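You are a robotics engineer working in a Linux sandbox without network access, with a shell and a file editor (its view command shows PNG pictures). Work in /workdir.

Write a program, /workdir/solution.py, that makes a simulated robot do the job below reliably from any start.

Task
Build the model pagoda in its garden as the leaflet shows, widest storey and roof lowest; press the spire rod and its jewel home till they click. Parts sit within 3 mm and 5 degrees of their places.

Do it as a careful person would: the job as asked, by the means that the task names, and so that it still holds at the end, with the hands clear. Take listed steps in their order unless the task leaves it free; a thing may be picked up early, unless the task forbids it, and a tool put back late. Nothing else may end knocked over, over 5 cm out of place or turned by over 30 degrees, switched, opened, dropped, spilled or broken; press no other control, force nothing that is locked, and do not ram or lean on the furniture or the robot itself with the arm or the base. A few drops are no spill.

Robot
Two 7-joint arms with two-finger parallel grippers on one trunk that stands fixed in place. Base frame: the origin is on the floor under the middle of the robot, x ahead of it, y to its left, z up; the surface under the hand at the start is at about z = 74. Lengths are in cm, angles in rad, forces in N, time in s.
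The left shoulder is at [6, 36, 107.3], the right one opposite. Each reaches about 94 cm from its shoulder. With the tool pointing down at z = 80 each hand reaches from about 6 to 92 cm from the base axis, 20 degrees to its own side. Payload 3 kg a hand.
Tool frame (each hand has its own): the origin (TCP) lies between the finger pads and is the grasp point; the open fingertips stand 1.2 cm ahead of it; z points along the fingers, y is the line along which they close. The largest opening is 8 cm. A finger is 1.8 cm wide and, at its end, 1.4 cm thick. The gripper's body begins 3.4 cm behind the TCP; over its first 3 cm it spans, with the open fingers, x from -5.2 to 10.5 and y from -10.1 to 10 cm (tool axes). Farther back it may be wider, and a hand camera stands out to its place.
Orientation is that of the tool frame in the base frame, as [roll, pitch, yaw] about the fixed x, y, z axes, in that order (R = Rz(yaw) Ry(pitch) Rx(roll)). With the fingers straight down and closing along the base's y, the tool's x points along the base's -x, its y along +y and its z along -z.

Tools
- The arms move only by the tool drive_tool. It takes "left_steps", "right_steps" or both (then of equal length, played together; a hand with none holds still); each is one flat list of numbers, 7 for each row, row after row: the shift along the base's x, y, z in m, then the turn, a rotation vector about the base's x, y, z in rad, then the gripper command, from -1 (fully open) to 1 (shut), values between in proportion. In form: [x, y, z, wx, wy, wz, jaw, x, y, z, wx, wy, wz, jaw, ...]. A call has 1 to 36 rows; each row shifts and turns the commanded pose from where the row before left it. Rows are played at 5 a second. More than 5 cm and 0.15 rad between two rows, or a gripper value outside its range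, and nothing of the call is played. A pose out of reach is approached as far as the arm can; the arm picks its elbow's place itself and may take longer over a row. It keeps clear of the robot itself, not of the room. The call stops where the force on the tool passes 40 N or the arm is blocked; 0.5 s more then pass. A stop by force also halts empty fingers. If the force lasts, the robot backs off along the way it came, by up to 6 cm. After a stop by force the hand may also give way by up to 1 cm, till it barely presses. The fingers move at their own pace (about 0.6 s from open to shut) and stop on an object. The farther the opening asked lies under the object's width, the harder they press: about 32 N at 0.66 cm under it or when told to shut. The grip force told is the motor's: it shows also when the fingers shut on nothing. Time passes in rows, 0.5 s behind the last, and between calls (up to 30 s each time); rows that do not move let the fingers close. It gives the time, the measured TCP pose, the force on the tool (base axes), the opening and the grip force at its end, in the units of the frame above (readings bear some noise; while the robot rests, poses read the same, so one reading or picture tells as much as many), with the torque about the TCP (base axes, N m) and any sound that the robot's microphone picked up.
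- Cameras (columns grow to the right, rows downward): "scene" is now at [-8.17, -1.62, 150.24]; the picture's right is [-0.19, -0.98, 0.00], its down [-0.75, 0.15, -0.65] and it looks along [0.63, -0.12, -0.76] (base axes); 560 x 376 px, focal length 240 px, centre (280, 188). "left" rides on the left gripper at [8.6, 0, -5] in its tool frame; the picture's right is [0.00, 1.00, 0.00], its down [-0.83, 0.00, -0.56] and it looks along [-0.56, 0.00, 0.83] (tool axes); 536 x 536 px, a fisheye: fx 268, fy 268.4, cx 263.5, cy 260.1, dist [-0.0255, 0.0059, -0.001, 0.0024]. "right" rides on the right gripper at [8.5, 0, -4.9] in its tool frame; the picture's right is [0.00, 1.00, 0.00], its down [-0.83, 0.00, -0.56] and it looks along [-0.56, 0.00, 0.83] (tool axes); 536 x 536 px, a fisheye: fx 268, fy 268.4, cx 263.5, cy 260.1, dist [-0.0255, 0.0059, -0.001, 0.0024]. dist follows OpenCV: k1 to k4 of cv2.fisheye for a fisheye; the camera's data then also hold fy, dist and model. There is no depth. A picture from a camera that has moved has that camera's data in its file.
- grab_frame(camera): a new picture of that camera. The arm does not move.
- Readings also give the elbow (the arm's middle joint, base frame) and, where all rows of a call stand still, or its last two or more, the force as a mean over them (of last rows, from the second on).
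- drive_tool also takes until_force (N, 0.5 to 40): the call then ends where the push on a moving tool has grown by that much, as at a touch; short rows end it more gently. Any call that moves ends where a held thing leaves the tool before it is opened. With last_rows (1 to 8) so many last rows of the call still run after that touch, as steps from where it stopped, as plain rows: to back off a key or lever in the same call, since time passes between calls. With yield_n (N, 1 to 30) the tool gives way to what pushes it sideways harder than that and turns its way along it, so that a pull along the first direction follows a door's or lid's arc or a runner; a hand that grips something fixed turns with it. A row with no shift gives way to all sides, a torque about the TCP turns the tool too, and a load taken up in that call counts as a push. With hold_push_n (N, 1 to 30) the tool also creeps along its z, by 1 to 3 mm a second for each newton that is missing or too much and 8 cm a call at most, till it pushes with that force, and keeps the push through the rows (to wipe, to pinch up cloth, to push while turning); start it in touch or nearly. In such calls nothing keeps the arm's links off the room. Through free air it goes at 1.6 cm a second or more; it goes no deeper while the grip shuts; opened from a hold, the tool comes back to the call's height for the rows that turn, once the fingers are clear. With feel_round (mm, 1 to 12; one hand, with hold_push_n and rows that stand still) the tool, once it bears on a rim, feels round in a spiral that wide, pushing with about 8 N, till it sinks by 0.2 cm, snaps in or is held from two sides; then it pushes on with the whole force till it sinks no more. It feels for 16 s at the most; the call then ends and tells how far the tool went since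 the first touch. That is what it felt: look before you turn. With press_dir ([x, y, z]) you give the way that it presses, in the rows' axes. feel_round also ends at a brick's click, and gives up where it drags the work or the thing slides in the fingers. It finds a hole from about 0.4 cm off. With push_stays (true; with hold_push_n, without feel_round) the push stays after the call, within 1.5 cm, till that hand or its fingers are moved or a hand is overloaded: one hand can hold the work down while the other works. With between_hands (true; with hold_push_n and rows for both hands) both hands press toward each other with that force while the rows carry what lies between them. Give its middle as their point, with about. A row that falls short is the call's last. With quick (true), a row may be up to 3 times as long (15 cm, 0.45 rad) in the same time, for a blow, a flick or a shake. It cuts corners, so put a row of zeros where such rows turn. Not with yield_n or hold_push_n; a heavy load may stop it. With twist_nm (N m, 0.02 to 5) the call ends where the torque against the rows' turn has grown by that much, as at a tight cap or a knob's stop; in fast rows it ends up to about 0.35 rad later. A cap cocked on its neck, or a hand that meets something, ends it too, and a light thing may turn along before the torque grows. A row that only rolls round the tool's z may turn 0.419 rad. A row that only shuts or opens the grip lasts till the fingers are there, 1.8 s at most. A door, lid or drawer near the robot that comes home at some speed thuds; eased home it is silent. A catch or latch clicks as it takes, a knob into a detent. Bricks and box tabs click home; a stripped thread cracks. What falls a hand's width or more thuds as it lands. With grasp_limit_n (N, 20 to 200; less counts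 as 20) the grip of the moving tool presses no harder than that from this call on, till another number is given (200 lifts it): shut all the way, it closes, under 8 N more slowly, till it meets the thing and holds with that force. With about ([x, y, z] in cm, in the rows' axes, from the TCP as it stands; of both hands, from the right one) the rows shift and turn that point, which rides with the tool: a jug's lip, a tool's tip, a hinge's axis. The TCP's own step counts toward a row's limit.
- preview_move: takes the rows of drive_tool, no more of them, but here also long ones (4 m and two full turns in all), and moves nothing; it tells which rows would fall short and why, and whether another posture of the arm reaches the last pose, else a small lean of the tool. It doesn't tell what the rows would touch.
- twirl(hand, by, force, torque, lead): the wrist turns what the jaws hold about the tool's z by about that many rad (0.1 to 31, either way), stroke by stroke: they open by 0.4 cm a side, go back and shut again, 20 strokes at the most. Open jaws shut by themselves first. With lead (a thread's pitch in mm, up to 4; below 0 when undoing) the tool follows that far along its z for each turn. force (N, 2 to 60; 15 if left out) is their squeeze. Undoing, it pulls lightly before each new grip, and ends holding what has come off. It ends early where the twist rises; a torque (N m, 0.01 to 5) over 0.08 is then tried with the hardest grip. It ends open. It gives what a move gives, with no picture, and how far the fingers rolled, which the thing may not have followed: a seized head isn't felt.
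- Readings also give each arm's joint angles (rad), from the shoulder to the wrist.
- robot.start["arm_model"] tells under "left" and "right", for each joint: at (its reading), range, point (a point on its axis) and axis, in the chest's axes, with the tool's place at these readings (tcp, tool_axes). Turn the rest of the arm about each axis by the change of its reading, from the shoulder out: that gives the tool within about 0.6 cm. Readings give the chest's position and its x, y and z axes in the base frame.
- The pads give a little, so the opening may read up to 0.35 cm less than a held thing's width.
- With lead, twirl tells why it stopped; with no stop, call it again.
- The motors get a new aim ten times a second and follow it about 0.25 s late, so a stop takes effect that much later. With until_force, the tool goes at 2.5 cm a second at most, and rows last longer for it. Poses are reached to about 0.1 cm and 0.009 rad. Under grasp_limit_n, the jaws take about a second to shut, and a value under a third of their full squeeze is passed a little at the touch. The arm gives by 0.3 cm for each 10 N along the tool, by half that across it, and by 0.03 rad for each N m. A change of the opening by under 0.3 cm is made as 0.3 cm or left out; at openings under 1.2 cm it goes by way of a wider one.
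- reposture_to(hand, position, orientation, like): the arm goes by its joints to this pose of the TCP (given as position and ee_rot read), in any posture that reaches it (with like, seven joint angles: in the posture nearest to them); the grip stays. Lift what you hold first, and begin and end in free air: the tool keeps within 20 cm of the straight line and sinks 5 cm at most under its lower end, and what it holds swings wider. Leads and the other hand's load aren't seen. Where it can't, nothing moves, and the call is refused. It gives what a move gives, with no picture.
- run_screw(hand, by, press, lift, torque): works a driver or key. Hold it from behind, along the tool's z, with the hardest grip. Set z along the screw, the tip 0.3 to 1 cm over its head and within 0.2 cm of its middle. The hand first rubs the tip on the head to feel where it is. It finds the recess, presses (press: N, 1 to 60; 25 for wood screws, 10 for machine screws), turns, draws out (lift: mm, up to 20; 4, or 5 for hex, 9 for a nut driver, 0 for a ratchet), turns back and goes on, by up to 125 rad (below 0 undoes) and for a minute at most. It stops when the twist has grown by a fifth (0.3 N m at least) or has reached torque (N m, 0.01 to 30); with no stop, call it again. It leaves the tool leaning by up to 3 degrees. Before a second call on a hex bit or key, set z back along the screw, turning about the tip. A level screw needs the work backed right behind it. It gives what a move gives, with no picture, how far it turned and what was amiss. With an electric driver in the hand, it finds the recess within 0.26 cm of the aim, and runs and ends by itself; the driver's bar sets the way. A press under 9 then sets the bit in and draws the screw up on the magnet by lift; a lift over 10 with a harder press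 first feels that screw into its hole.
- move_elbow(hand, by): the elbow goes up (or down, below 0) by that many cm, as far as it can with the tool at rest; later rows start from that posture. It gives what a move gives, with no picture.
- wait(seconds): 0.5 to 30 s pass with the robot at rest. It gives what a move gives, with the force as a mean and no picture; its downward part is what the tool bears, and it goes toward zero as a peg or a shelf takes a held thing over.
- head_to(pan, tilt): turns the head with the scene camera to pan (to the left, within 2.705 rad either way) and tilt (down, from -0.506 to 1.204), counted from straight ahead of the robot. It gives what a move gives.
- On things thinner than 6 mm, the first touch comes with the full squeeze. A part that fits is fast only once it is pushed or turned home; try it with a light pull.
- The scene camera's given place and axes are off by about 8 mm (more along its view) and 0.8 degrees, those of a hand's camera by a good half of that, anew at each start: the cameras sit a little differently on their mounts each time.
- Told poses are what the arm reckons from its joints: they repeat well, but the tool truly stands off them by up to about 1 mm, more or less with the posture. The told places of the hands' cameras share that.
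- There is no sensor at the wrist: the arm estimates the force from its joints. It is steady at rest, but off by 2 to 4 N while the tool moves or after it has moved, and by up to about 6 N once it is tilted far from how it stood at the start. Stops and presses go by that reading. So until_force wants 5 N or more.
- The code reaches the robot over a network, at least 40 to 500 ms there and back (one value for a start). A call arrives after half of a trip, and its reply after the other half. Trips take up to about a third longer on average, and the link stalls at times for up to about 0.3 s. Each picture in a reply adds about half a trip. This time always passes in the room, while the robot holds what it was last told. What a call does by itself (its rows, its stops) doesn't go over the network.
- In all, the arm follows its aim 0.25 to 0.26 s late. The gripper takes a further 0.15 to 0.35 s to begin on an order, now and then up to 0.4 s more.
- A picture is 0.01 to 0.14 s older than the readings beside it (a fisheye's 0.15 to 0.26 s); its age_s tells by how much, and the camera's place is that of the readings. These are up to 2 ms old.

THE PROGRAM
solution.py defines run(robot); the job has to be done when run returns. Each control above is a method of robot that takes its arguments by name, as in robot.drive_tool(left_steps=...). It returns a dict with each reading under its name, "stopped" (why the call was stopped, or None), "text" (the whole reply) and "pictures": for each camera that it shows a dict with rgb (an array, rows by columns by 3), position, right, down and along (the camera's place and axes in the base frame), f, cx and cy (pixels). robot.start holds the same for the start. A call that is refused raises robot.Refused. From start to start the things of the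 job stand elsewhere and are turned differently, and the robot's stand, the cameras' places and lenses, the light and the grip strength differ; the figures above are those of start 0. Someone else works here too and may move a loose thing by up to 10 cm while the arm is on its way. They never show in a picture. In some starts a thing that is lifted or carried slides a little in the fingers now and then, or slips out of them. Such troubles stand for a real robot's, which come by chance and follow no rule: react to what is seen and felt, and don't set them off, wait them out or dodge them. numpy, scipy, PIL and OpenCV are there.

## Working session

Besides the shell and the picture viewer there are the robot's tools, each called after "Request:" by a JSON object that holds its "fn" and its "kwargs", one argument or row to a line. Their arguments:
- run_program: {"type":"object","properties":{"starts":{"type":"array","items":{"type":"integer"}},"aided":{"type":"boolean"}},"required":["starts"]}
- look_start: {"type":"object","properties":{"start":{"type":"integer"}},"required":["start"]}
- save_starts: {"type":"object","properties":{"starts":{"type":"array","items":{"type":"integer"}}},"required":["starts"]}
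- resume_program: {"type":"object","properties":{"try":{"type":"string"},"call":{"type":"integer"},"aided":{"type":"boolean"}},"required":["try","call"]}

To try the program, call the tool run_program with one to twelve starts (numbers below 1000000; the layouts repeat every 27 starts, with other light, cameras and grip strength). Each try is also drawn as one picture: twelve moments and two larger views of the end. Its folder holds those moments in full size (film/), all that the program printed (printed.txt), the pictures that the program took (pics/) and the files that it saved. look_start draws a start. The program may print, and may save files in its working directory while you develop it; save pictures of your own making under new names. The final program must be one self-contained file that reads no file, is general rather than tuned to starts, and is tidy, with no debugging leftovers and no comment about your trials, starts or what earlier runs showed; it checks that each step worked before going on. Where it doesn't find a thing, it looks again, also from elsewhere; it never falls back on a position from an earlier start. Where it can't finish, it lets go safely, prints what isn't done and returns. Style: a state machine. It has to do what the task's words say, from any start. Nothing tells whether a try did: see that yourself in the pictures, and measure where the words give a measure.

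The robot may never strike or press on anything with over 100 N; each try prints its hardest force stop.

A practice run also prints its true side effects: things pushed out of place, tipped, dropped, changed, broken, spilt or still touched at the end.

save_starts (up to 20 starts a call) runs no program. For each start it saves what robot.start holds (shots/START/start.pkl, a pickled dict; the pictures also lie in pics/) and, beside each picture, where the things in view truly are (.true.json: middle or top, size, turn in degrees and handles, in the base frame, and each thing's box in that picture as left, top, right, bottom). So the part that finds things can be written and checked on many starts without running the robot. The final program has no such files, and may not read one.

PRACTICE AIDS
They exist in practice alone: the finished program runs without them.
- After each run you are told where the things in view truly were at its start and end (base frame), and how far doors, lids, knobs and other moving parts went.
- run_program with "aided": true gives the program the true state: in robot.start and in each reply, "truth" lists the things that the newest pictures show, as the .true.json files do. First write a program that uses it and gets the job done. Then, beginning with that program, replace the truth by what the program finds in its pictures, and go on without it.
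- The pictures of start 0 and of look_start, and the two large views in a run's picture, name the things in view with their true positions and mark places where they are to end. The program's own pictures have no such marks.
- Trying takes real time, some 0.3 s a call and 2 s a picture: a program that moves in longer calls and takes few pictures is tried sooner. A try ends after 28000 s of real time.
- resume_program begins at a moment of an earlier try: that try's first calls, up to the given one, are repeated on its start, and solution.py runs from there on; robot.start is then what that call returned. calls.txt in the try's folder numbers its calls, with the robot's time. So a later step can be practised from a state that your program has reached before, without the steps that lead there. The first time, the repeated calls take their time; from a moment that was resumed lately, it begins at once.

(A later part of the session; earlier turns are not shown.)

```bash
cd /workdir && cat src/4_*
```

```text
# ---------------------------------------------------------------- arms

OPEN = 8.0
CAMERA = np.array([8.6, 0.0, -5.5])
PALM_BOXES = [((-2.5, -10.1, -6.5), (2.5, 10.1, -3.4)), ((-3.3, -10.1, -11.0), (3.3, 10.1, -6.5)),
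              ((-5.2, -1.8, -8.5), (-2.5, 1.8, -4.4))]
CAMERA_BOXES = [((7.0, -1.8, -9.0), (10.7, 1.8, -4.4)), ((2.5, -1.6, -12.0), (9.0, 1.6, -6.5))]
LINK_RADIUS = 6.5
ARM_MARGIN = 2.2


def finger_boxes(opening):
    inner = opening / 2
    boxes = [((-0.9, inner, -1.1), (0.9, inner + 1.4, 1.2)),
             ((-1.0, inner + 0.3, -3.4), (1.0, inner + 2.7, -1.1))]
    return boxes + [((a[0], -b[1], a[2]), (b[0], -a[1], b[2])) for a, b in boxes]


def hand_boxes(opening):
    return finger_boxes(opening) + PALM_BOXES + CAMERA_BOXES


@lru_cache(maxsize=32)
def hand_kind(opening, with_camera):
    """A hand as a thing that hides others from a camera."""
    shape = Shape()
    boxes = finger_boxes(opening) + PALM_BOXES + [((-6, -6, -27), (6, 6, -11))] + CAMERA_BOXES * with_camera
    for box in boxes:
        shape.solid(UNSEEN, box_corners(*box))
    return Kind("hand", shape.finish(), UNSEEN, 1)


def box_gap(tools, boxes, spheres, ground=TABLE):
    """For each tool pose, the room between its boxes and the table or the nearest sphere."""
    corners = np.vstack([box_corners(*box) for box in boxes])
    gaps = (tools[:, 2, :3] @ corners.T).min(1) + tools[:, 2, 3] - ground
    low, high = np.array(boxes, np.float32).transpose(1, 0, 2)
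    for i, tool in enumerate(tools):
        local = (spheres[:, :3] - tool[:3, 3]) @ tool[:3, :3]
        outside = np.maximum(low.min(0) - local, local - high.max(0)).max(1)
        near = outside < spheres[:, 3] + 3
        if near.any():
            local = local[near, None].astype(np.float32)
            beyond = np.maximum(low - local, local - high)
            room = (length(np.maximum(beyond, 0)) + np.minimum(beyond.max(2), 0)).min(1)
            gaps[i] = min(gaps[i], (room - spheres[near, 3]).min())
    return gaps


class Arm:
    """One arm: its kinematics, its latest readings and what it holds."""

    def __init__(self, side, start):
        model = start["arm_model"][side]
        chest = frame(start["chest position"])
        chest[:3, :3] = np.transpose(start["chest axes"])
        self.side = side
        self.sign = 1 if side == "left" else -1
        self.zero = np.array(model["at"])
        self.limits = np.array(model["range"]).T
        self.points = placed(chest, model["point"])
        self.axes = unit(np.array(model["axis"]) @ chest[:3, :3].T)
        self.tool = chest @ frame(model["tcp"], Rotation.from_matrix(np.transpose(model["tool_axes"])).as_rotvec())
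        self.park = pointing((33, 56 * self.sign, TABLE + 28), 0.5 * self.sign)
        self.lens = Lens(start["pictures"][side])
        self.mount = np.eye(4)
        self.asked = OPEN
        self.load = None
        self.grip = None
        self.width = self.spin_support = 0
        self.shunned = []
        self.read(start)
        self.aim = self.pose
        self.park_joints = self.solve(self.park[None])[0][0]
        self.parked = self.spheres_at(self.park, self.park_joints)

    def read(self, reply):
        turn = Rotation.from_euler("xyz", reply[self.side + "_ee_rot"]).as_rotvec()
        self.pose = frame(reply[self.side + "_position"], turn)
        self.joints = np.array(reply[self.side + "_joint angles"])
        self.opening = reply[self.side + "_opening"]
        self.squeeze = reply[self.side + "_finger_force"]
        if self.load:
            self.load.pose = self.pose @ self.grip

    @property
    def holding(self):
        return self.opening > 0.6 * self.width and self.squeeze > 8

    @property
    def twist(self):
        """How far the upper arm has turned from the posture in which the elbow is on top."""
        return abs(self.joints[2])

    def forward(self, joints):
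        """Tool poses, joint axes and joint points for rows of joint angles."""
        moved = np.tile(np.eye(4), (len(joints), 1, 1))
        axes, points = [], []
        for axis, point, angle in zip(self.axes, self.points, (joints - self.zero).T):
            axes.append(moved[:, :3, :3] @ axis)
            points.append(moved[:, :3, :3] @ point + moved[:, :3, 3])
            cross, angle = np.cross(np.eye(3), axis), angle[:, None, None]
            turn = np.eye(3) + np.sin(angle) * cross + (1 - np.cos(angle)) * (cross @ cross)
            moved[:, :3, :3] = moved[:, :3, :3] @ turn
            moved[:, :3, 3] = points[-1] - moved[:, :3, :3] @ point
        return moved @ self.tool, np.stack(axes, 1), np.stack(points, 1)

    def solve(self, tools):
        """Joint angles for tool poses, and how much each strains the arm: inf if out of reach."""
        offset = tools[:, :2, 3] - 15 * tools[:, :2, 2] - self.points[0, :2]
        bearing = np.arctan2(offset[:, 1], offset[:, 0])
        joints = np.tile([0, 0.4, 0, 1.8, 0, 1.0, 0], (len(tools), 1))
        joints[:, 0] = bearing
        joints[:, 6] = bearing - np.arctan2(-tools[:, 0, 1], tools[:, 1, 1])
        for step in range(22):
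            poses, axes, points = self.forward(joints)
            twist = np.cross(poses[:, :3, :3], tools[:, :3, :3], axis=1).sum(2) / 2
            error = np.c_[(tools[:, :3, 3] - poses[:, :3, 3]) / 30, twist]
            slope = np.concatenate([np.cross(axes, poses[:, None, :3, 3] - points) / 30, axes], 2)
            settle = -joints * [0, 0, 0.4, 0, 0.1, 0, 0] * (step < 14)
            wanted = error - np.einsum("nij,ni->nj", slope, settle)
            damping = (0.05 if step < 14 else 0.001) * np.eye(6)
            pull = np.linalg.solve(slope.transpose(0, 2, 1) @ slope + damping, wanted[..., None])
            change = (slope @ pull)[..., 0] + settle
            joints += change / np.maximum(1, abs(change).max(1) / 0.5)[:, None]
            joints[:, :6] = joints[:, :6].clip(*self.limits[:, :6])
        middle = self.limits[:, 6].mean()
        joints[:, 6] = middle + wrapped(joints[:, 6] - middle)
        low, high = np.array([[-2.5, -1.0, -1.0, 0.55, -2.2, -0.4, self.limits[0, 6] + 0.1],
                              [2.5, 1.9, 1.0, 2.92, 2.2, 2.6, self.limits[1, 6] - 0.1]])
        spare = np.minimum(joints - low, high - joints)
        reached = (length(error) < 0.004) & (spare.min(1) > 0)
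        return joints, np.where(reached, (np.maximum(0.4 - spare, 0) ** 2).sum(1) * 6, np.inf)

    def spin_to(self, joints):
        """How far the tool turns about itself on the joints' direct way to these angles."""
        poses = self.forward(np.linspace(self.joints, joints, 12))[0]
        yaws = np.unwrap([swing_and_yaw(pose)[1] for pose in poses])
        return yaws[-1] - yaws[0]

    def links(self, joints):
        """Middles of the spheres that cover wrist and forearm."""
        poses, _, points = self.forward(joints)
        wrist = [poses[:, :3, 3] - back * poses[:, :3, 2] for back in (15, 21)]
        forearm = [points[:, 5] + s * (points[:, 3] - points[:, 5]) for s in (0, 0.2, 0.4, 0.6, 0.8)]
        return np.stack(wrist + forearm, 1)

    def link_gap(self, joints, spheres):
        links = self.links(joints)
        gaps = links[..., 2].min(1) - TABLE
        tall = spheres[spheres[:, 2] + spheres[:, 3] > links[..., 2].min() - LINK_RADIUS - 3][::3]
        if len(tall):
            gaps = np.minimum(gaps, [(length(row[:, None] - tall[:, :3]) - tall[:, 3]).min() for row in links])
        return gaps - LINK_RADIUS

    def blind(self, own):
        """The hand as it hides things from its own camera or from the other one."""
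        return Body(hand_kind(round(self.opening, 1), not own), self.pose)

    def spheres(self):
        return self.spheres_at(self.pose, self.joints)

    def spheres_at(self, tool, joints):
        """This arm as an obstacle for the other one."""
        grids = [np.array(list(product(*[np.linspace(a, b, int((b - a) / 1.7) + 2) for a, b in zip(*box)])))
                 for box in hand_boxes(self.opening)]
        hand = placed(tool, np.vstack(grids))
        links = np.repeat(self.links(joints[None])[0], 3, axis=0)
        return np.vstack([np.c_[hand, np.full(len(hand), ARM_MARGIN)],
                          np.c_[links, np.full(len(links), LINK_RADIUS + ARM_MARGIN)]])


def rows_for(start, poses, opening):
    rows = []
    for last, pose in zip([start] + poses, poses):
        rows += [*(pose[:3, 3] - last[:3, 3]) / 100, *turn_between(last, pose), 1 - opening / 4]
    return [float(number) for number in rows]


class Rig:
    """Moves the arms and takes their pictures."""

    def __init__(self, robot):
        self.robot = robot
        self.arms = [Arm(side, robot.start) for side in ("right", "left")]
        self.clicked = False

    def other(self, arm):
        return self.arms[arm is self.arms[0]]

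    def read(self, reply):
        """Takes in a reply's readings; tells whether its move went through."""
        for arm in self.arms:
            arm.read(reply)
        self.clicked |= any(word in str(reply.get("heard")) for word in ("snap", "click"))
        return not reply["stopped"] and not any("out of reach" in key for key in reply)

    def drive(self, arm, poses, **guard):
        """Leads the tool through these poses; tells whether it got to the last."""
        rows, goal = rows_for(arm.aim, poses + poses[-1:], arm.asked), poses[-1]
        calls = (self.robot.drive_tool(**{arm.side + "_steps": rows[first:first + 36 * 7]}, **guard)
                 for first in range(0, len(rows), 36 * 7))
        try:
            arrived = all(map(self.read, calls))
        except self.robot.Refused:
            arrived = False
        miss = arm.pose[:3, 3] - goal[:3, 3]
        arm.aim = arm.pose
        if arrived and length(miss) < 1.5:
            # The commanded pose lasts from call to call, so only a share of a small miss is made up for.
            arm.aim = frame(goal[:3, 3] + 0.35 * miss, 0.35 * turn_between(goal, arm.pose)) @ frame(-goal[:3, 3]) @ goal
        return arrived and length(miss) < 1.5

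    def creep(self, arm, goal, stride=0.45, force=8):
        """A slow straight move that ends at a touch."""
        return self.drive(arm, straight(arm.aim, goal, stride), until_force=force)

    def steer(self, arm, goal):
        """Moves to a pose near by as exactly as the arm can."""
        for nudge in range(3 * self.creep(arm, goal, 0.4)):
            if length(arm.pose[:2, 3] - goal[:2, 3]) > 0.02 or length(turn_between(arm.pose, goal)) > 0.004:
                self.drive(arm, [goal])

    def set_jaws(self, arm, opening, **limit):
        arm.asked = min(opening, OPEN)
        self.drive(arm, [arm.aim] * 3, **limit)

    def untwist(self, arm):
        """Gives a parked arm its usual posture back."""
        angles = Rotation.from_matrix(arm.park[:3, :3]).as_euler("xyz")
        with suppress(self.robot.Refused):
            self.read(self.robot.reposture_to(hand=arm.side, position=arm.park[:3, 3].tolist(),
                                              orientation=angles.tolist(), like=arm.park_joints.tolist()))
        arm.aim = arm.pose

    def look(self, arm):
        picture = self.robot.grab_frame(camera=arm.side)["pictures"][arm.side]
        return View(picture, arm, [each.blind(each is arm) for each in self.arms])

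    def route(self, arm, goal, spheres):
        """The lowest clear way to a pose, as legs up, across and down; None if there is none."""
        joints, strain = arm.solve(goal[None])
        if np.isinf(strain[0]):
            return None
        spin = arm.spin_to(joints[0])
        boxes = hand_boxes(arm.opening) + finger_boxes(max(arm.asked, arm.opening))
        leeway = box_gap(arm.pose[None], boxes, spheres)[0]
        loaded, lowest, stride = boxes, TABLE + 11.5, 4.5
        if arm.load:
            corners = placed(arm.grip, arm.load.shape.corners)
            loaded = boxes + [(corners.min(0), corners.max(0))]
            lowest, stride = TABLE + 5 + length(arm.grip[:3, 3]), 3.5
        for height in np.arange(lowest, TABLE + 42, 2.0):
            start, end = [lifted(max(height - pose[2, 3], 0)) @ pose for pose in (arm.pose, goal)]
            legs = [straight(arm.pose, start, 3), sweep(start, end, spin, stride), straight(end, goal, 3)]
            across = np.array([start] + sweep(start, end, spin, 1.5))
            if box_gap(across, loaded, spheres).min() < 1.5:
                continue
            for leg, least in (legs[0], min(0.3, leeway - 0.3)), (legs[2], 0.3):
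                if box_gap(np.array(leg), boxes, spheres).min() < least:
                    return None
            if arm.link_gap(arm.solve(across[::2])[0], spheres).min() > 1:
                return [leg for leg in legs if len(leg) > 1]
        return None

    def allowed(self, arm, legs):
        """Asks the robot whether it can follow these legs."""
        poses = [pose for leg in legs for pose in leg[::-1][::4][::-1]]
        try:
            reply = poses and self.robot.preview_move(**{arm.side + "_steps": rows_for(arm.pose, poses, arm.asked)})
        except self.robot.Refused:
            return False
        return not any("fall short" in key for key in reply)

    def travel(self, arm, goal, spheres):
        """Goes to a pose through free air; tells whether it got there."""
        legs = self.route(arm, goal, np.vstack([spheres, self.other(arm).spheres()]))
        if legs is None or not self.allowed(arm, legs):
            return False
        poses = [pose for leg in legs for pose in leg + leg[-1:]]
        return not poses or self.drive(arm, poses)


def vantage(target, yaw, rise, distance, tilt):
    """The tool pose whose camera looks at a point along this yaw, from this far and this steeply."""
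    tool = pointing((0, 0, 0), yaw, tilt)
    eye = target + distance * np.array([-np.cos(rise) * np.cos(yaw), -np.cos(rise) * np.sin(yaw), np.sin(rise)])
    return frame(eye - tool[:3, :3] @ CAMERA) @ tool
```

```bash
cd /workdir && cat src/5_*
```

```text
# ---------------------------------------------------------------- what is on the table

LEVEL = np.eye(3)[:2]


def patches(mask):
    """The pixels of each connected patch of a mask, the largest first."""
    count, numbers, stats, _ = cv2.connectedComponentsWithStats(mask.astype(np.uint8))
    found = []
    for number in 1 + np.argsort(-stats[1:, cv2.CC_STAT_AREA])[:40]:
        left, top, wide, high, _ = stats[number]
        found.append(np.argwhere(numbers[top:top + high, left:left + wide] == number)[:, ::-1] + (left, top))
    return found


def spots_at(view, pixels, height):
    """Where the rays through these pixels come down to this height."""
    rays = view.lens.rays[view.index(pixels)] @ view.pose[:3, :3].T
    return view.eye + rays * ((view.eye[2] - height) / np.maximum(-rays[..., 2], 0.05))[..., None]


def spot_garden(view):
    """The garden as one picture shows it, or None."""
    lawns = [patch for patch in patches(view.labels == GREEN)[:2] if len(patch) > 1500]
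    poses = []
    for lawn, ground in product(lawns, TABLE + np.linspace(-1.5, 1.5, 11)):
        (x, y), _, angle = cv2.minAreaRect(np.float32(spots_at(view, lawn, ground + LAWN)[:, :2]))
        poses += [frame((x, y, ground)) @ yawed(angle * DEGREE + side * QUARTER) for side in range(4)]
    matches = search(GARDEN, poses, grid(LEVEL, 1.2, 0.12), [view], [])[:4]
    for garden in matches:
        fit([Freedom([garden], frame(garden.middle), (1, 1, 1, 0.02, 0.02, 0.05))], [view], [], (5, 4, 3, 2, 2))
        garden.quality = in_work_area(garden.middle) * agreement(garden, [view], [])
    return max((garden for garden in matches if garden.quality > 0.5), key=lambda match: match.quality, default=None)


def calibrate(arm, garden, sightings):
    """Fits the arm's camera mount, so that views from all sides agree on where the garden is."""
    views = [view for view, _ in sightings]
    garden.pose = frame((*garden.pose[:2, 3], TABLE)) @ yawed(yaw_of(garden.pose))
    for view, seen in sightings:
        drift = inverse(view.told @ arm.mount) @ garden.pose @ inverse(seen.pose) @ view.pose
        view.drift = np.r_[drift[:3, 3], turn_between(np.eye(4), drift)]
    for reaches in (3, 2), (4, 3, 2, 2, 1.5):
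        fit([Freedom([garden], garden.pose, (2, 2, 0.015, 0.001, 0.001, 0.05))], views, [], reaches, arm)
        for view in views:
            view.drift = np.zeros(6)


def spot_leaflet(views, garden):
    """The leaflet, found by its green plan of the garden, or None."""
    plan = placed(pitched(0.6), (0, -15, 5))
    matches = []
    for view in views:
        for patch in patches(view.labels == GREEN)[:6]:
            spot = spots_at(view, patch.mean(0), TABLE + plan[2])
            if len(patch) > 150 and spot[0] > garden.middle[0] + 15 and length(spot - view.eye) < 45:
                poses = [frame(spot) @ yawed(yaw * DEGREE) @ frame(-plan) for yaw in range(-15, 16, 3)]
                matches += search(LEAFLET, poses, grid(LEVEL, 3, 0.25), [view], [])[:1]
    matches = sorted(matches, key=lambda match: -match.quality)[:3]
    for leaflet in matches:
        near = views_of(placed(leaflet.pose, plan), views, [], 4)
        fit([Freedom([leaflet], leaflet.pose, (1, 1, 0.2, 0.005, 0.05, 0.1))], near, [], (5, 4, 3, 2))
        leaflet.quality = agreement(leaflet, near, [])
    return max((match for match in matches if match.quality > 0.3), key=lambda match: match.quality, default=None)


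CLUES = {WOOD: [RACK, *ROOFS[:4]], RED: STOREYS, GREEN: [TREE], GOLD: [ROOFS[4], ROD, DOME, RINGS, JEWEL],
         STONE: [LANTERN, STAIR]}
LEAST_AREA = {WOOD: 3, RED: 2, GREEN: 2.5, GOLD: 0.7, STONE: 4.5}
PLAUSIBLE, CONVINCING = 0.45, 0.56


@dataclass(eq=False)
class Clue:
    """A patch of colour that no known thing explains."""
    view: View
    colour: int
    pixels: np.ndarray

    def __post_init__(self):
        self.centre = self.pixels.mean(0)
        self.spot = spots_at(self.view, self.centre, TABLE + (4 if self.colour == GREEN else 1.5))
        self.distance = length(self.spot - self.view.eye)
        self.area = len(self.pixels) * (self.distance / self.view.lens.focal[0]) ** 2
        self.rank = self.distance - 3 * np.sqrt(self.area)

    def covered_by(self, body):
        if length(self.spot - body.middle) > 25:
            return np.zeros(len(self.pixels), bool)
        solid, backdrop, slates = silhouettes(self.view, [body])
        return grown(solid | slates | backdrop & (self.colour == WOOD), 7)[self.view.index(self.pixels)]


def grown(mask, size):
    return cv2.dilate(np.uint8(mask), np.ones((size, size))) > 0


def silhouettes(view, bodies):
    """Masks of where the bodies show. Lawn and rack, and the roofs' slates, on which things may lie, have their own."""
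    masks = np.zeros((3, *view.labels.shape), bool)
    for body in bodies:
        pixels, _, colours = view.render(body, 3)
        layer = (colours == body.kind.colour) * ((body.kind in (GARDEN, RACK)) + 2 * (body.kind in ROOFS))
        masks[layer, pixels[:, 1], pixels[:, 0]] = True
    return [grown(mask, 3) for mask in masks]


def clues_in(view, colours, bodies):
    solid, backdrop, slates = silhouettes(view, [*bodies, *view.hands])
    for colour in colours:
        mask = (view.labels == colour) & ~grown(solid | backdrop & (colour in (WOOD, GREEN)), 7)
        if colour == STONE:
            light = np.log(view.smoothed()[..., 1])
            mask &= cv2.GaussianBlur(abs(light - cv2.GaussianBlur(light, (0, 0), 2.2)), (0, 0), 2) > 0.016
            mask &= ~grown(solid | slates, 15) & ~(grown(backdrop, 15) & grown(~backdrop, 9))
        mask = cv2.morphologyEx(np.uint8(mask), cv2.MORPH_OPEN, np.ones((4, 4) if colour in (WOOD, STONE) else (2, 2)))
        for patch in patches(cv2.morphologyEx(mask, cv2.MORPH_CLOSE, np.ones((5, 5)))):
            yield Clue(view, colour, patch)


def views_of(point, views, others, most=3):
    """The nearest views that show this point."""
    views = sorted(views, key=lambda view: length(view.eye - point))
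    return [view for view in views if not view.hidden(point[None], others)[0]][:most]


def guesses(kind, clue, others, fallen):
    """Groups of resting poses that would put a thing of this kind under the clue."""
    grounds = [TABLE]
    for body in others:
        if body.kind in (GARDEN, RACK) and kind.shape.radius < 6:
            top = TABLE + (LAWN if body.kind is GARDEN else body.shape.high[2])
            local = placed(inverse(body.pose), spots_at(clue.view, clue.centre, top + 1))
            if (abs(local[:2]) < body.shape.high[:2] + 2).all():
                grounds.append(top)
    for tip, ground in product((UPRIGHT, *kind.tips, *kind.tumbles * fallen), grounds):
        if kind is ROD and tip is UPRIGHT:
            if ground == TABLE:
                continue
            ground -= 1.1
        period, reach = 2 * np.pi, kind.shape.radius
        if tip is UPRIGHT:
            period, reach = period / kind.fold if kind.fold else 0.01, length(kind.shape.high[:2])
        height = placed(kind.rest(tip, 0, 0, 0, ground), kind.shape.middle)[2] + (kind in ROOFS)
        x, y, _ = spots_at(clue.view, clue.centre, height)
        yield [kind.rest(tip, x, y, yaw, ground) for yaw in np.arange(0, period, np.clip(0.5 / reach, 0.03, 0.3))]


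def identify(clue, views, others, handled):
    """The thing that best explains a clue, or None."""
    views = [clue.view] + [view for view in views_of(clue.spot, views, []) if view is not clue.view][:2]
    spread = np.ptp(spots_at(clue.view, clue.pixels, TABLE + 1.5)[:, :2], axis=0).max()
    taken = np.array([other.middle for other in others if other.kind in PARTS] + [(0, 0, 0)])
    best, best_merit = None, 0
    for kind in CLUES[clue.colour]:
        if clue.colour == WOOD and (kind is RACK) != (clue.area > 45):
            continue
        reach = np.clip(spread / 2 - 0.5 * kind.shape.radius, 0.9, 3.5) + (kind is RACK or clue.colour == STONE)
        for poses in guesses(kind, clue, others, kind in handled):
            shifts = grid(LEVEL, reach, 0.2)
            shifts = shifts[length(placed(poses[0], kind.shape.middle) + shifts[:, None] - taken).min(1) > 1.5]
            if len(shifts):
                body = best_fit(search(kind, poses, shifts, views[:2], others)[:8 if kind is TREE else 2], views, others)
                covered = clue.covered_by(body).mean()
                merit = body.quality * (0.6 + 0.4 * covered)
                if merit > best_merit and covered > 0.25 and length(body.middle - taken).min() > 1.3:
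                    best, best_merit = body, merit
    return best


def attitudes(kind, step):
    """Poses, about this angle apart, in which the kind may lean on other things."""
    steepest = 0.9 if kind in ROOFS else QUARTER if kind in (*STOREYS, ROD, RINGS) else np.pi
    swings = grid(LEVEL, steepest, step)
    spins = np.arange(0, 2 * np.pi / kind.fold, step) if kind.fold and kind is not TREE else [0]
    return [frame(turn=swing) @ yawed(spin) for swing in swings[length(swings) < steepest + step / 2] for spin in spins]


def meeting_point(clues):
    """The point in space at which the views' clues agree best."""
    views = list(dict.fromkeys(clue.view for clue in clues))
    points = np.vstack([spots_at(clue.view, clue.centre, TABLE + np.arange(0.4, 28, 0.2)) for clue in clues])
    misses = [np.min([length(view.project(points) - clue.centre) for clue in clues if clue.view is view], 0) for view in views]
    return points[(sum(misses) - 1e3 * (points[:, 2] < min(view.eye[2] for view in views) - 6)).argmin()]


def spot_stray(kind, point, views, others):
    """The best fit of a thing of this kind, in any attitude, whose telling colour shows about this point."""
    def free(body):
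        return Freedom([body], frame(body.middle), (0.5, 0.5, 0.5, 0.15, 0.15, 0.15))

    step = np.clip(1 / kind.shape.radius, 0.17, 0.36)
    anchor = (0, 0, kind.shape.high[2] - 0.4) if kind in ROOFS else kind.shape.middle
    cube = np.array(list(product(range(-4, 5), repeat=3)))
    matches = search(kind, [frame(point) @ pose @ frame(-np.array(anchor)) for pose in attitudes(kind, step)],
                     cube * np.clip(kind.shape.radius / 12, 0.15, 0.3), views, others)[:8]
    poses = [turned_about(match.middle, turn * step / 2.5) @ match.pose for match in matches
             for turn in cube[abs(cube).max(1) < 2]]
    body = best_fit(search(kind, poses, cube * 0.08, views, others)[:12], views, others, free)
    downhill = np.arctan2(-body.pose[2, 1], -body.pose[2, 0])
    body.pose = alike(kind, body.pose, body.pose @ yawed(downhill))
    return body


def overlap(one, other):
    """Whether the core of one body would lie well inside the other."""
    core = placed(inverse(other.pose) @ one.pose, (one.shape.skin + one.shape.middle) / 2)
    top = np.minimum(other.shape.high, (99, 99, LAWN if other.kind is GARDEN else 99))
    return other.kind is not LEAFLET and ((core > other.shape.low) & (core < top)).all(1).mean() > 0.3


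class Scene:
    """What is known of the things in the room."""

    def __init__(self, garden):
        self.garden, garden.built = garden, True
        self.bodies = [garden]
        self.middle = garden.middle[:2]
        self.handled = set()     # kinds that may have tumbled

    def on_table(self, spot):
        return (abs(spot[:2] - self.middle - (1.5, 0)) < (36, 62)).all()

    def add(self, body):
        """Takes in a body unless a likelier one fills its place; tells whether it did."""
        rivals = [other for other in self.bodies if overlap(body, other) or body.kind is other.kind is RACK]
        if any(rival.built or rival.quality > body.quality for rival in rivals):
            return False
        self.bodies = [other for other in self.bodies if other not in rivals] + [body]
        return True

    def all_of(self, kind):
        return [body for body in self.bodies if body.kind is kind]

    def lacks(self, colour):
        return any(len(self.all_of(kind)) < kind.count for kind in CLUES[colour])

    def missing(self):
        return [kind for kind in PARTS if len(self.all_of(kind)) < kind.count]

    def doubtful(self):
        """Loose things of which there seem to be too many, while their like is missing."""
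        kinds = [kind for colour in CLUES if self.lacks(colour) for kind in CLUES[colour]]
        return sorted((body for body in self.bodies if body.kind in kinds and not body.built
                       and len(self.all_of(body.kind)) > body.kind.count), key=lambda body: body.quality)

    def forget(self, body):
        self.bodies = [other for other in self.bodies if other is not body]

    def update(self, views):
        self.review(views)
        self.discover(views, 35)

    def model(self):
        """The garden and all that is built on it, free to move a little as one."""
        built = [body for body in self.bodies if body.built]
        level = levelled(self.garden.pose) @ inverse(self.garden.pose)
        for body in built:
            body.pose = level @ body.pose
        return Freedom(built, frame(built[-1].middle), (0.5, 0.5, 0.2, 0.002, 0.002, 0.03))

    def play(self):
        """The play in each joint of the pagoda, from the top down."""
        pagoda = [body for body in self.bodies if body.built and body.kind not in (GARDEN, TREE, STAIR, LANTERN)]
        gives = [0.01 if body.kind is ROD else 1e-4 for body in pagoda]
        return [Freedom(pagoda[i:], pagoda[i].pose, (0.025, 0.025, 0.01, give, give, 0.004))
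                for i, give in enumerate(gives)][::-1]

    def move_model(self, move):
        for body in self.bodies:
            if body.built:
                body.pose = move @ body.pose

    def model_fit(self, guesses, views):
        """Tries fits from these guesses of how the model has moved; gives the best one's support and move."""
        built, start, outcomes = self.model().bodies, self.garden.pose, []
        for guess in guesses:
            self.move_model(guess)
            fit([self.model()], views, self.bodies, (6, 5, 4, 3, 2))
            move = self.garden.pose @ inverse(start)
            outcomes.append((evidence(built, views, self.bodies)[0] - 0.02 * bool(outcomes), move))
            self.move_model(inverse(move))
        return max(outcomes, key=lambda outcome: outcome[0])

    def register(self, views):
        """Finds the model in each view, and shifts the views till they agree on it; tells whether any shows it."""
        guesses = [np.eye(4), *map(frame, circle(0.35, 0, 6))]
        fits = [(view, *self.model_fit(guesses, [view])) for view in views]
        moves = [(view, move) for view, support, move in fits if support > PLAUSIBLE]
        for view, move in moves:
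            view.told = moves[0][1] @ inverse(move) @ view.told
            view.pose = view.told @ view.arm.mount
        if moves:
            self.move_model(moves[0][1])
        return bool(moves)

    def locate_model(self, views):
        """Fits the model to the views, wherever near by it may have been pushed; tells whether they show it."""
        if self.register(views):
            return True
        poses = [self.garden.pose @ yawed(yaw * DEGREE) for yaw in range(-30, 31, 2)]
        matches = search(GARDEN, poses, grid(LEVEL, 11, 0.2), views, [])[:3]
        support, move = self.model_fit([match.pose @ inverse(self.garden.pose) for match in matches], views)
        if support > 0.35:
            self.move_model(move)
        return self.register(views)

    def telling(self, clue, reach):
        return (self.lacks(clue.colour) and clue.distance < reach and self.on_table(clue.spot)
                and LEAST_AREA[clue.colour] < clue.area < 200)

    def clues_to(self, kind, views, reach=32):
        """The clues in these views that may stem from a missing thing of this kind, the likeliest first."""
        colours = [colour for colour in CLUES if kind in CLUES[colour]]
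        clues = [clue for view in views for clue in clues_in(view, colours, self.bodies) if self.telling(clue, reach)]
        return sorted(clues, key=lambda clue: clue.rank)

    def discover_stray(self, kind, near, views):
        """Adds a missing thing that leans or lies on others, about this point, if the views agree on it."""
        clues = [clue for clue in self.clues_to(kind, views, 45) if length(clue.spot - near) < 0.6 * clue.distance]
        if len({clue.view for clue in clues}) > 1:
            body = spot_stray(kind, meeting_point(clues), views, self.bodies)
            self.bodies += [body] * bool(body.quality > CONVINCING)

    def discover(self, views, reach=42):
        """Adds the missing things that these views show."""
        for colours in (WOOD,), (RED, GREEN, GOLD), (STONE,):
            colours = [colour for colour in colours if self.lacks(colour)]
            clues = [clue for view in views if colours for clue in clues_in(view, colours, self.bodies)]
            while clues := [clue for clue in clues if self.telling(clue, reach)]:
                clue = min(clues, key=lambda clue: clue.rank)
                body = identify(clue, views, self.bodies, self.handled)
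                if body and body.quality > CONVINCING and self.add(body):
                    rests = [(each, each.pixels[~each.covered_by(body)]) for each in clues]
                    clues = [Clue(each.view, each.colour, rest) for each, rest in rests
                             if 0.25 * len(each.pixels) < len(rest) <= len(each.pixels) - (each is clue)]
                else:
                    clues.remove(clue)

    def review(self, views, reach=24):
        """Corrects the loose things that these views show well, and forgets those that are gone."""
        for body in [body for body in self.bodies if not (body.kind is LEAFLET or body.built or body.held)]:
            others = [other for other in self.bodies if other is not body]
            skin = placed(body.pose, body.shape.skin)
            near = [view for view in views
                    if length(view.eye - body.middle) < reach and view.hidden(skin, others).mean() < 0.4]
            if near:
                poses = [turned_about(body.middle, (0, 0, yaw)) @ body.pose for yaw in (0, -0.12, 0.12)]
                matches = search(body.kind, poses, grid(LEVEL, 0.6, 0.1), near, others)[:1]
                match = best_fit([Body(body.kind, body.pose), *matches], near, others)
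                body.pose, body.quality = match.pose, match.quality
                if body.quality < PLAUSIBLE and evidence([body], near, others)[1] < 0.75:
                    self.forget(body)

    def spheres(self, without=()):
        return np.vstack([body.spheres() for body in self.bodies if body not in without and not body.held])
```

```bash
cd /workdir && cat src/6_* src/7_*
```

```text
# ---------------------------------------------------------------- plans

SPARE_OPENING = 1.3
HOVER = 4.5
AWKWARD = 3.5


@dataclass(eq=False)
class Slot:
    """A place in the model."""
    kind: Kind
    base: "Slot"             # the slot of the part that takes it
    seat: np.ndarray         # its pose on that part
    depth: float             # how far it slides home
    drop: float = 0.0        # how far above its seat it is let go
    snaps: bool = False
    body: Body = None
    tries: int = 0
    foreseen: bool = False

    @property
    def pose(self):
        return (self.base.body or self.base).pose @ self.seat

    @property
    def place(self):
        """Its pose were there no play in the joints below it."""
        return self.base.place @ self.seat if self.base else self.body.pose

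    @property
    def target(self):
        return self.pose @ lifted(self.drop)


def leaflet_steps(garden):
    ground = Slot(GARDEN, None, np.eye(4), 0, body=garden)
    sockets = [(TREE, TREE_SEAT), (STAIR, STAIR_SEAT)] + [(LANTERN, seat) for seat in LANTERN_SEATS]
    slots = [Slot(kind, ground, frame(seat), LAWN + 0.02 - seat[2]) for kind, seat in sockets]
    below, seat, depth = ground, frame(PAGODA_SEAT), 1.04
    for storey, roof in zip(STOREYS, ROOFS):
        slots.append(Slot(storey, below, seat, depth))
        slots.append(Slot(roof, slots[-1], lifted(STOREY_HEIGHT - PLUG_LENGTH), PLUG_LENGTH))
        below, seat, depth = slots[-1], lifted(ROOF_DECK), 1.12
    rod, bare = Slot(ROD, below, lifted(CAP_TOP - ROD_DEPTH), ROD_DEPTH, snaps=True), ROD_LENGTH - ROD_DEPTH
    return slots + [rod, Slot(DOME, rod, lifted(ROD_DEPTH), bare, drop=1.3),
                    Slot(RINGS, rod, lifted(ROD_DEPTH + DOME_HEIGHT), bare - DOME_HEIGHT),
                    Slot(JEWEL, rod, lifted(ROD_LENGTH - JEWEL_DEPTH), JEWEL_DEPTH, snaps=True)]


@lru_cache(maxsize=None)
def holds_on(kind):
    """Tool poses on a part, by side and style, with the width between the pads and a cost for each."""
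    pad = np.array(list(product(np.linspace(-0.7, 0.7, 8), [-6], np.linspace(-0.9, 1.0, 16))))
    styles = [(tilt * DEGREE, shift * way) for tilt in np.arange(-97.5, 98, 7.5) for shift in kind.shifts
              for way in ((np.sign(tilt),) if tilt else (1, -1) if shift else (1,))]
    own = Body(kind, np.eye(4)).spheres()
    tools, widths, costs = [], [], []
    for side, (tilt, shift) in product(range(kind.sides), styles):
        width, floor = (values[side % len(values)] for values in (kind.widths, kind.floors))
        height = floor + 1.2 * abs(np.cos(tilt)) + 0.9 * abs(np.sin(tilt))
        tool = yawed(2 * np.pi * side / kind.sides) @ pointing((-shift, 0, height), 0, tilt)
        skew = width - 12 + sum(kind.shape.cast(placed(tool, pad * (1, way, 1)), np.tile(way * tool[:3, 1], (len(pad), 1)))[0].min()
                                for way in (1, -1))
        fits = width < OPEN - 1 and skew < kind.most_skew
        fits = fits and box_gap(tool[None], PALM_BOXES + CAMERA_BOXES, own, -99)[0] > 0.1
        tools.append(tool)
        widths.append(width)
        costs.append(0.9 * abs(shift) / np.sqrt(width / 2) + 8 * max(skew - 0.2, 0) if fits else np.inf)
    return [np.reshape(values, (kind.sides, len(styles), *np.shape(values[0]))) for values in (tools, widths, costs)]


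def crowding(arm, tool, joints, width, spheres, least=0.05):
    """A cost for how little room the hand has on its way down to a pose; inf if it has none."""
    way = np.array([lifted(height) @ tool for height in (0, 1.5, 4)])
    finger_gap = box_gap(way, finger_boxes(width) + finger_boxes(width + SPARE_OPENING), spheres).min()
    palm_gap = min(box_gap(way, PALM_BOXES + CAMERA_BOXES, spheres).min(), arm.link_gap(joints[None], spheres)[0] - 1)
    if finger_gap < least or palm_gap < least + 0.25:
        return np.inf
    return 2 * max(0.6 - finger_gap, 0) + max(1.7 - palm_gap, 0)


class Reach:
    """For each hold, how awkward it is for an arm with the part at a pose; inf where it can't be done."""

    def __init__(self, arm, kind, pose, spheres, usable, picking):
        holds, self.widths, hold_costs = holds_on(kind)
        self.arm, self.kind, self.tools = arm, kind, pose @ holds
        self.spheres = spheres[length(spheres[:, :2] - pose[:2, 3]) < 45]
        tilts = np.arccos(np.clip(-self.tools[..., 2, 2], -1, 1)) / (30 * DEGREE)
        slants = abs(self.tools[..., 2, 1])
        usable = usable & np.isfinite(hold_costs) & (slants < (0.65 if picking else 0.15)) & (tilts < (1.9 if picking else 3.3))
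        if picking:
            costs = hold_costs + tilts + 0.3 * tilts ** 2 + 6 * slants
        else:
            # The other hand's camera is to come near, and to see round parts from the side of a finger.
            costs = 0.3 * tilts + 1.5 * np.maximum(arm.sign * self.tools[..., 1, 2], 0)
            costs += 0.6 * (not kind.fold) * self.tools[..., 0, 1] ** 2
        self.costs = np.where(usable, costs, np.inf)
        self.joints, self.checked = np.zeros((*usable.shape, 7)), ~usable
        if usable.any():
            self.joints[usable], strain = arm.solve(self.tools[usable])
            self.costs[usable] += np.maximum(strain, arm.solve(lifted(HOVER) @ self.tools[usable])[1])
        for tool in arm.shunned:
            near = length(self.tools[..., :3, 3] - tool[:3, 3]) < 2.5
            unlike = ((self.tools[..., :3, :3] - tool[:3, :3]) ** 2).sum((2, 3))
            self.costs += near * (0.7 + 2.5 * np.exp(-unlike / 0.6))

    def check(self, *hold):
        """Adds the crowding to a hold's cost, once; tells whether that was still to do."""
        if self.checked[hold]:
            return False
        self.costs[hold] += crowding(self.arm, self.tools[hold], self.joints[hold], self.widths[hold], self.spheres)
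        self.checked[hold] = True
        return True


@dataclass
class Transfer:
    """One arm takes a body by a hold and puts it down at a pose: in a slot, or else on the table."""
    arm: Arm
    body: Body
    hold: np.ndarray
    width: float
    target: np.ndarray
    slot: Slot
    cost: float


def as_lump(body, pose, floor):
    """The body taken for a thing with this pose that may be pinched from any side, down to this height."""
    shape = Shape()
    shape.solid(UNSEEN, placed(inverse(pose) @ body.pose, body.shape.corners))
    widths = 2 * abs(shape.corners[0] @ placed(yawed(QUARTER), circle(1, 0, 24)).T).max(0)
    return Kind("lump", shape.finish(), UNSEEN, 0, tuple(widths), (floor,), (0, 0.5), most_skew=0.6)


class Planner:
    """Chooses arm and hold among these bodies, and where to set a part down when one hold won't do."""

    def __init__(self, arms, bodies):
        self.arms, self.bodies = arms, bodies

    def spheres(self, without, arm=None):
        return np.vstack([body.spheres() for body in self.bodies if body is not without]
                         + [other.parked for other in self.arms if arm and other is not arm])

    def picks(self, body, pose, kind=None):
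        return [Reach(arm, kind or body.kind, pose, self.spheres(body, arm), True, True) for arm in self.arms]

    def transfer(self, body, picks, target, slot=None):
        """The best way to bring a body to a target, or to a pose that looks the same; None if there is none."""
        kind, best = picks[0].kind, None
        holds, widths, _ = holds_on(kind)
        steps = range(0, kind.sides, kind.sides // (kind.fold or kind.sides)) if lean(target) < 0.2 else [0]
        turned_sides = np.add.outer(steps, range(kind.sides)) % kind.sides
        for pick in picks:
            usable = np.any([np.roll(np.isfinite(pick.costs), step, 0) for step in steps], 0)
            place = Reach(pick.arm, kind, target, self.spheres(body, pick.arm), usable, False)
            while (totals := pick.costs + place.costs[turned_sides]).min() < (best.cost if best else np.inf):
                step, side, style = np.unravel_index(totals.argmin(), totals.shape)
                if not pick.check(side, style) and not place.check(turned_sides[step, side], style):
                    turned = target @ yawed(2 * np.pi * steps[step] / kind.sides)
                    best = Transfer(pick.arm, body, holds[side, style], widths[side, style], turned, slot, totals.min())
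        return best

    def direct(self, body, pose, slot):
        return self.transfer(body, self.picks(body, pose), slot.target, slot)

    def free_spots(self, body, near):
        """Spots on the table with room for this body and a hand: handy ones near a point come first."""
        spheres = self.spheres(body)[::4]
        spots = np.array(list(product(np.arange(38, 72, 2.5), self.bodies[0].middle[1] + np.arange(-40, 41, 2.5))))
        room = np.array([length(spheres[:, :2] - spot).min() for spot in spots]) - body.shape.radius
        costs = length(spots - near[:2]) / 15 + abs(spots[:, 0] - 50) / 10 + np.maximum(8 - room, 0)
        chosen = []
        for spot in spots[room > 2][np.argsort(costs[room > 2])]:
            if len(chosen) < 3 and all(length(spot - other) > 12 for other in [*chosen, body.middle[:2]]):
                chosen.append(spot)
        return chosen

    def moves(self, body):
        """Transfers to free spots: those that leave the body upright first, then those that leave it lying."""
        kind, picks = body.kind, self.picks(body, body.pose)
        tips = [UPRIGHT] * (kind is not ROD) + [tip for tip in kind.tips if tip is kind.tip_of(body.pose)]
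        for tip, spot in product(tips, self.free_spots(body, body.middle)):
            yaws = {0: (0,), 1: range(0, 360, 90), 4: (0, 45)}[kind.fold] if tip is UPRIGHT else range(0, 360, 45)
            transfers = [self.transfer(body, picks, kind.rest(tip, *spot, yaw * DEGREE)) for yaw in yaws]
            yield from sorted(filter(None, transfers), key=lambda transfer: transfer.cost)

    def pinch(self, body, pose, floor, targets):
        """The first transfer to one of the targets that takes the body as a lump, not by its usual holds."""
        picks, offset = self.picks(body, pose, as_lump(body, pose, floor)), inverse(body.pose) @ pose
        for transfer in filter(None, (self.transfer(body, picks, target @ offset) for target in targets)):
            return replace(transfer, hold=offset @ transfer.hold, target=transfer.target @ inverse(offset))
        return None

    def pinch_out(self, body):
        """A transfer that moves the body to a free spot as it lies, pinched from whichever side has room."""
        levels = placed(body.pose, body.shape.corners)[:, 2]
        foot, height = np.r_[body.middle[:2], levels.min()], np.ptp(levels)
        targets = [frame((*spot, TABLE) - foot) @ body.pose for spot in self.free_spots(body, body.middle)]
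        return self.pinch(body, frame(foot), 0.15, targets) or self.pinch(body, frame(foot), height - 1, targets)

    def righting(self, body):
        """A transfer that rolls a tumbled body over, so that it comes to rest one face nearer to upright."""
        kind = body.kind
        if kind.tip_of(body.pose) not in kind.tumbles:
            return None
        tip = np.array(kind.tip_of(body.pose))
        goal = max((rest for rest in np.array([UPRIGHT, *kind.tumbles]) if 0 <= rest @ tip < tip @ tip - 0.1
                    and abs(np.cross([*rest, 0], [*tip, 0])[2]) < 0.1), key=length)
        axis = body.pose[:3, :2] @ unit(tip)
        halfway = frame(body.middle, axis * length(tip - goal) / 2) @ yawed(np.arctan2(-axis[0], axis[1]))
        spots = [body.middle[:2], *self.free_spots(body, body.middle)]
        yaws = np.arctan2(axis[1], axis[0]) - np.arctan2(tip[1], tip[0]) + np.arange(8) * QUARTER / 2
        targets = [kind.rest(goal + short * unit(tip), *spot, yaw) for short in (0, 0.15, 0.3) for spot in spots for yaw in yaws]
        return self.pinch(body, halfway, -0.25, targets)

    def fetch(self, body, slot, later, limit=np.inf):
        """A transfer to a spot from which the body can later go into its slot at a cost under the limit."""
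        ways = [(first.cost + second.cost, first) for first in islice(self.moves(body), 8)
                if (second := later.direct(body, first.target, slot)) and second.cost < limit]
        return min(ways, key=lambda way: way[0])[1] if ways else None

    def neighbours(self, body):
        """The loose parts about a body that can be set aside, the nearest first."""
        skin = body.spheres()[::5, None, :3]
        gaps = {other: length(other.spheres()[::3, :3] - skin).min() for other in self.bodies
                if other.kind in PARTS and other.kind is not ROD and not other.built and other is not body}
        return sorted((other for other in gaps if gaps[other] < 9), key=gaps.get)

    def making_room(self, body):
        """A transfer that clears a neighbour out of the way of a body."""
        for other in self.neighbours(body):
            for transfer in self.moves(other):
                if length(transfer.target[:2, 3] - body.middle[:2]) > 14:
                    return transfer
        return None

    def choice(self, slot):
        """The loose part that best fills a slot, and its direct transfer if it has one."""
        bodies = sorted((body for body in self.bodies if body.kind is slot.kind and not body.built),
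                        key=lambda body: -body.quality)[:slot.kind.count]
        return min(((body, self.direct(body, body.pose, slot)) for body in bodies),
                   key=lambda pair: pair[1].cost if pair[1] else np.inf, default=(None, None))

    def detour(self, body, slot, later):
        """A transfer that helps on a body that can't go straight into its slot, or None."""
        if transfer := self.fetch(body, slot, later) or self.righting(body):
            return transfer
        neighbours = self.neighbours(body)
        cleared = Planner(self.arms, [other for other in self.bodies if other not in neighbours])
        if any(cleared.moves(body)):
            return self.making_room(body) or self.pinch_out(body)
        return self.pinch_out(body) or self.making_room(body)

    def plan(self, slot):
        """The next transfer towards filling this slot, or None."""
        body, transfer = self.choice(slot)
        return transfer or body and self.detour(body, slot, self)

    def foresee(self, slots):
        """A transfer that fetches a part now which the growing model would cut off; None if there is none."""
        later = Planner(self.arms, list(self.bodies))
        for slot in slots:
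            body, transfer = later.choice(slot)
            if body and not slot.foreseen:
                early = (self.detour(body, slot, later) if not transfer
                         else transfer.cost > AWKWARD and self.fetch(body, slot, later, transfer.cost - 1.5))
                if early:
                    return early
            slot.foreseen = True
            later.bodies = [other for other in later.bodies if other is not body] + [Body(slot.kind, slot.pose, built=True)]
        return None
# ---------------------------------------------------------------- bringing a part to its slot

def lookouts(observer, builder, slot, bodies, spheres):
    """Poses from which the observer sees how the builder's load meets its slot, the best first."""
    mouth = placed(slot.pose, (0, 0, slot.depth))
    skin = builder.load.shape.skin
    foot = skin[skin[:, 2] < 0.7]
    foot = placed(builder.load.pose, foot[::1 + len(foot) // 16])
    points = np.vstack([foot, foot - (0, 0, builder.load.pose[2, 3] - mouth[2] - 0.1)])
    screens = [builder.blind(False)] + [body for body in bodies if body not in (builder.load, slot.base.body)]
    sight = unit(placed(builder.pose, CAMERA) - mouth)
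    best_rise = 12 if slot.kind in ROOFS else 22
    choices = list(product(range(0, 360, 15), (0, 12, 22, 34), (20, 22, 24, 26, 29, 33, 38), (0, 16, 32)))
    tools = np.array([vantage(mouth, yaw * DEGREE, rise * DEGREE, distance, (56 - rise - upright) * DEGREE)
                      for yaw, rise, distance, upright in choices])
    joints, costs = observer.solve(tools)
    eyes = tools[:, :3, :3] @ CAMERA + tools[:, :3, 3]
    costs += [abs(rise - best_rise) / 15 + distance / 6 + upright / 60 for _, rise, distance, upright in choices]
    costs += 3 * (unit(eyes - mouth) @ sight) ** 2
    if not slot.kind.fold:
        costs -= 2 * abs(unit((eyes - mouth)[:, :2]) @ builder.pose[:2, 1])
    weighed = np.zeros(len(tools), bool)
    while np.isfinite(costs.min()):
        i = costs.argmin()
        if weighed[i]:
            costs[i] = np.inf
            yield tools[i]
            continue
        weighed[i] = True
        gap = min(box_gap(tools[i:i + 1], hand_boxes(OPEN), spheres)[0], observer.link_gap(joints[i:i + 1], spheres)[0] - 1)
        costs[i] += 5 * blocked(eyes[i], points, screens).mean() + max(2 - gap, 0) if gap > 1.5 else np.inf


def in_hand(arm):
    """How a load may sit differently from what is thought."""
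    return lambda body: Freedom([body], arm.pose, (0.2, 0.08, 0.2, 0.01, 0.025, 0.01))


def measure_load(arm, views, others):
    """Finds where the load sits in the hand, allowing for a slip; tells whether it is there."""
    body, tool = arm.load, arm.pose
    others = [other for other in others if other is not body]
    near = search(body.kind, [body.pose], grid(tool[:3, ::2].T, 0.3, 0.05), views, others)
    match = best_fit([Body(body.kind, body.pose), *near], views, others, in_hand(arm))
    poses = [turned_about(tool[:3, 3], tool[:3, 1] * turn * DEGREE) @ match.pose for turn in range(-36, 37, 4)]
    slipped = search(body.kind, poses, grid(tool[:3, ::2].T, 1.2, 0.08), views, others)[:4]
    slipped = best_fit(slipped, views, others, in_hand(arm))
    if slipped.quality > match.quality + 0.14:
        match = slipped
    body.pose, body.quality = match.pose, match.quality
    if body.kind is TREE:
        measure_spin(arm, views)
    arm.grip = inverse(tool) @ body.pose
    return body.quality > 0.35


def measure_spin(arm, views):
    """Finds how the square peg of the held tree is turned, unless an earlier look showed it as clearly."""
    tree, pegs = arm.load, []
    for spin in np.arange(-45, 45, 7.5) * DEGREE:
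        peg = Body(TREE_PEG, tree.pose @ yawed(spin))
        fit([Freedom([peg], peg.pose, (0.03, 0.03, 0.03, 1e-4, 1e-4, 0.1))], views, [tree], (3, 2, 1.5))
        pegs.append((evidence([peg], views, [tree])[0], yaw_of(inverse(tree.pose) @ peg.pose)))
    support, spin = max(pegs)
    if support > arm.spin_support:
        tree.pose, arm.spin_support = tree.pose @ yawed(spin), support + 0.1


def measure_joint(arm, scene, views):
    """Fits the load and the model together."""
    fit([in_hand(arm)(arm.load), *scene.play(), scene.model()], views, scene.bodies, (4, 3, 2, 1.5, 1.5))
    arm.grip = inverse(arm.pose) @ arm.load.pose


def measure_seating(body, slot, scene, views):
    """Finds a part that was let go at its slot; gives its pose relative to its seat."""
    def loosely(match):
        return Freedom([match], match.pose, (0.1, 0.1, 0.2, 0.02, 0.02, 0.02))

    others = [other for other in scene.bodies if other is not body]
    scene.register(views)
    matches = [Body(body.kind, alike(body.kind, slot.pose, body.pose)), Body(body.kind, body.pose)]
    match = best_fit(matches, views, others, loosely)
    body.pose = match.pose
    fit([loosely(body), *scene.play(), scene.model()], views, others, (4, 3, 2, 1.5))
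    body.quality = agreement(body, views, others)
    return inverse(alike(body.kind, slot.pose, body.pose)) @ body.pose
```

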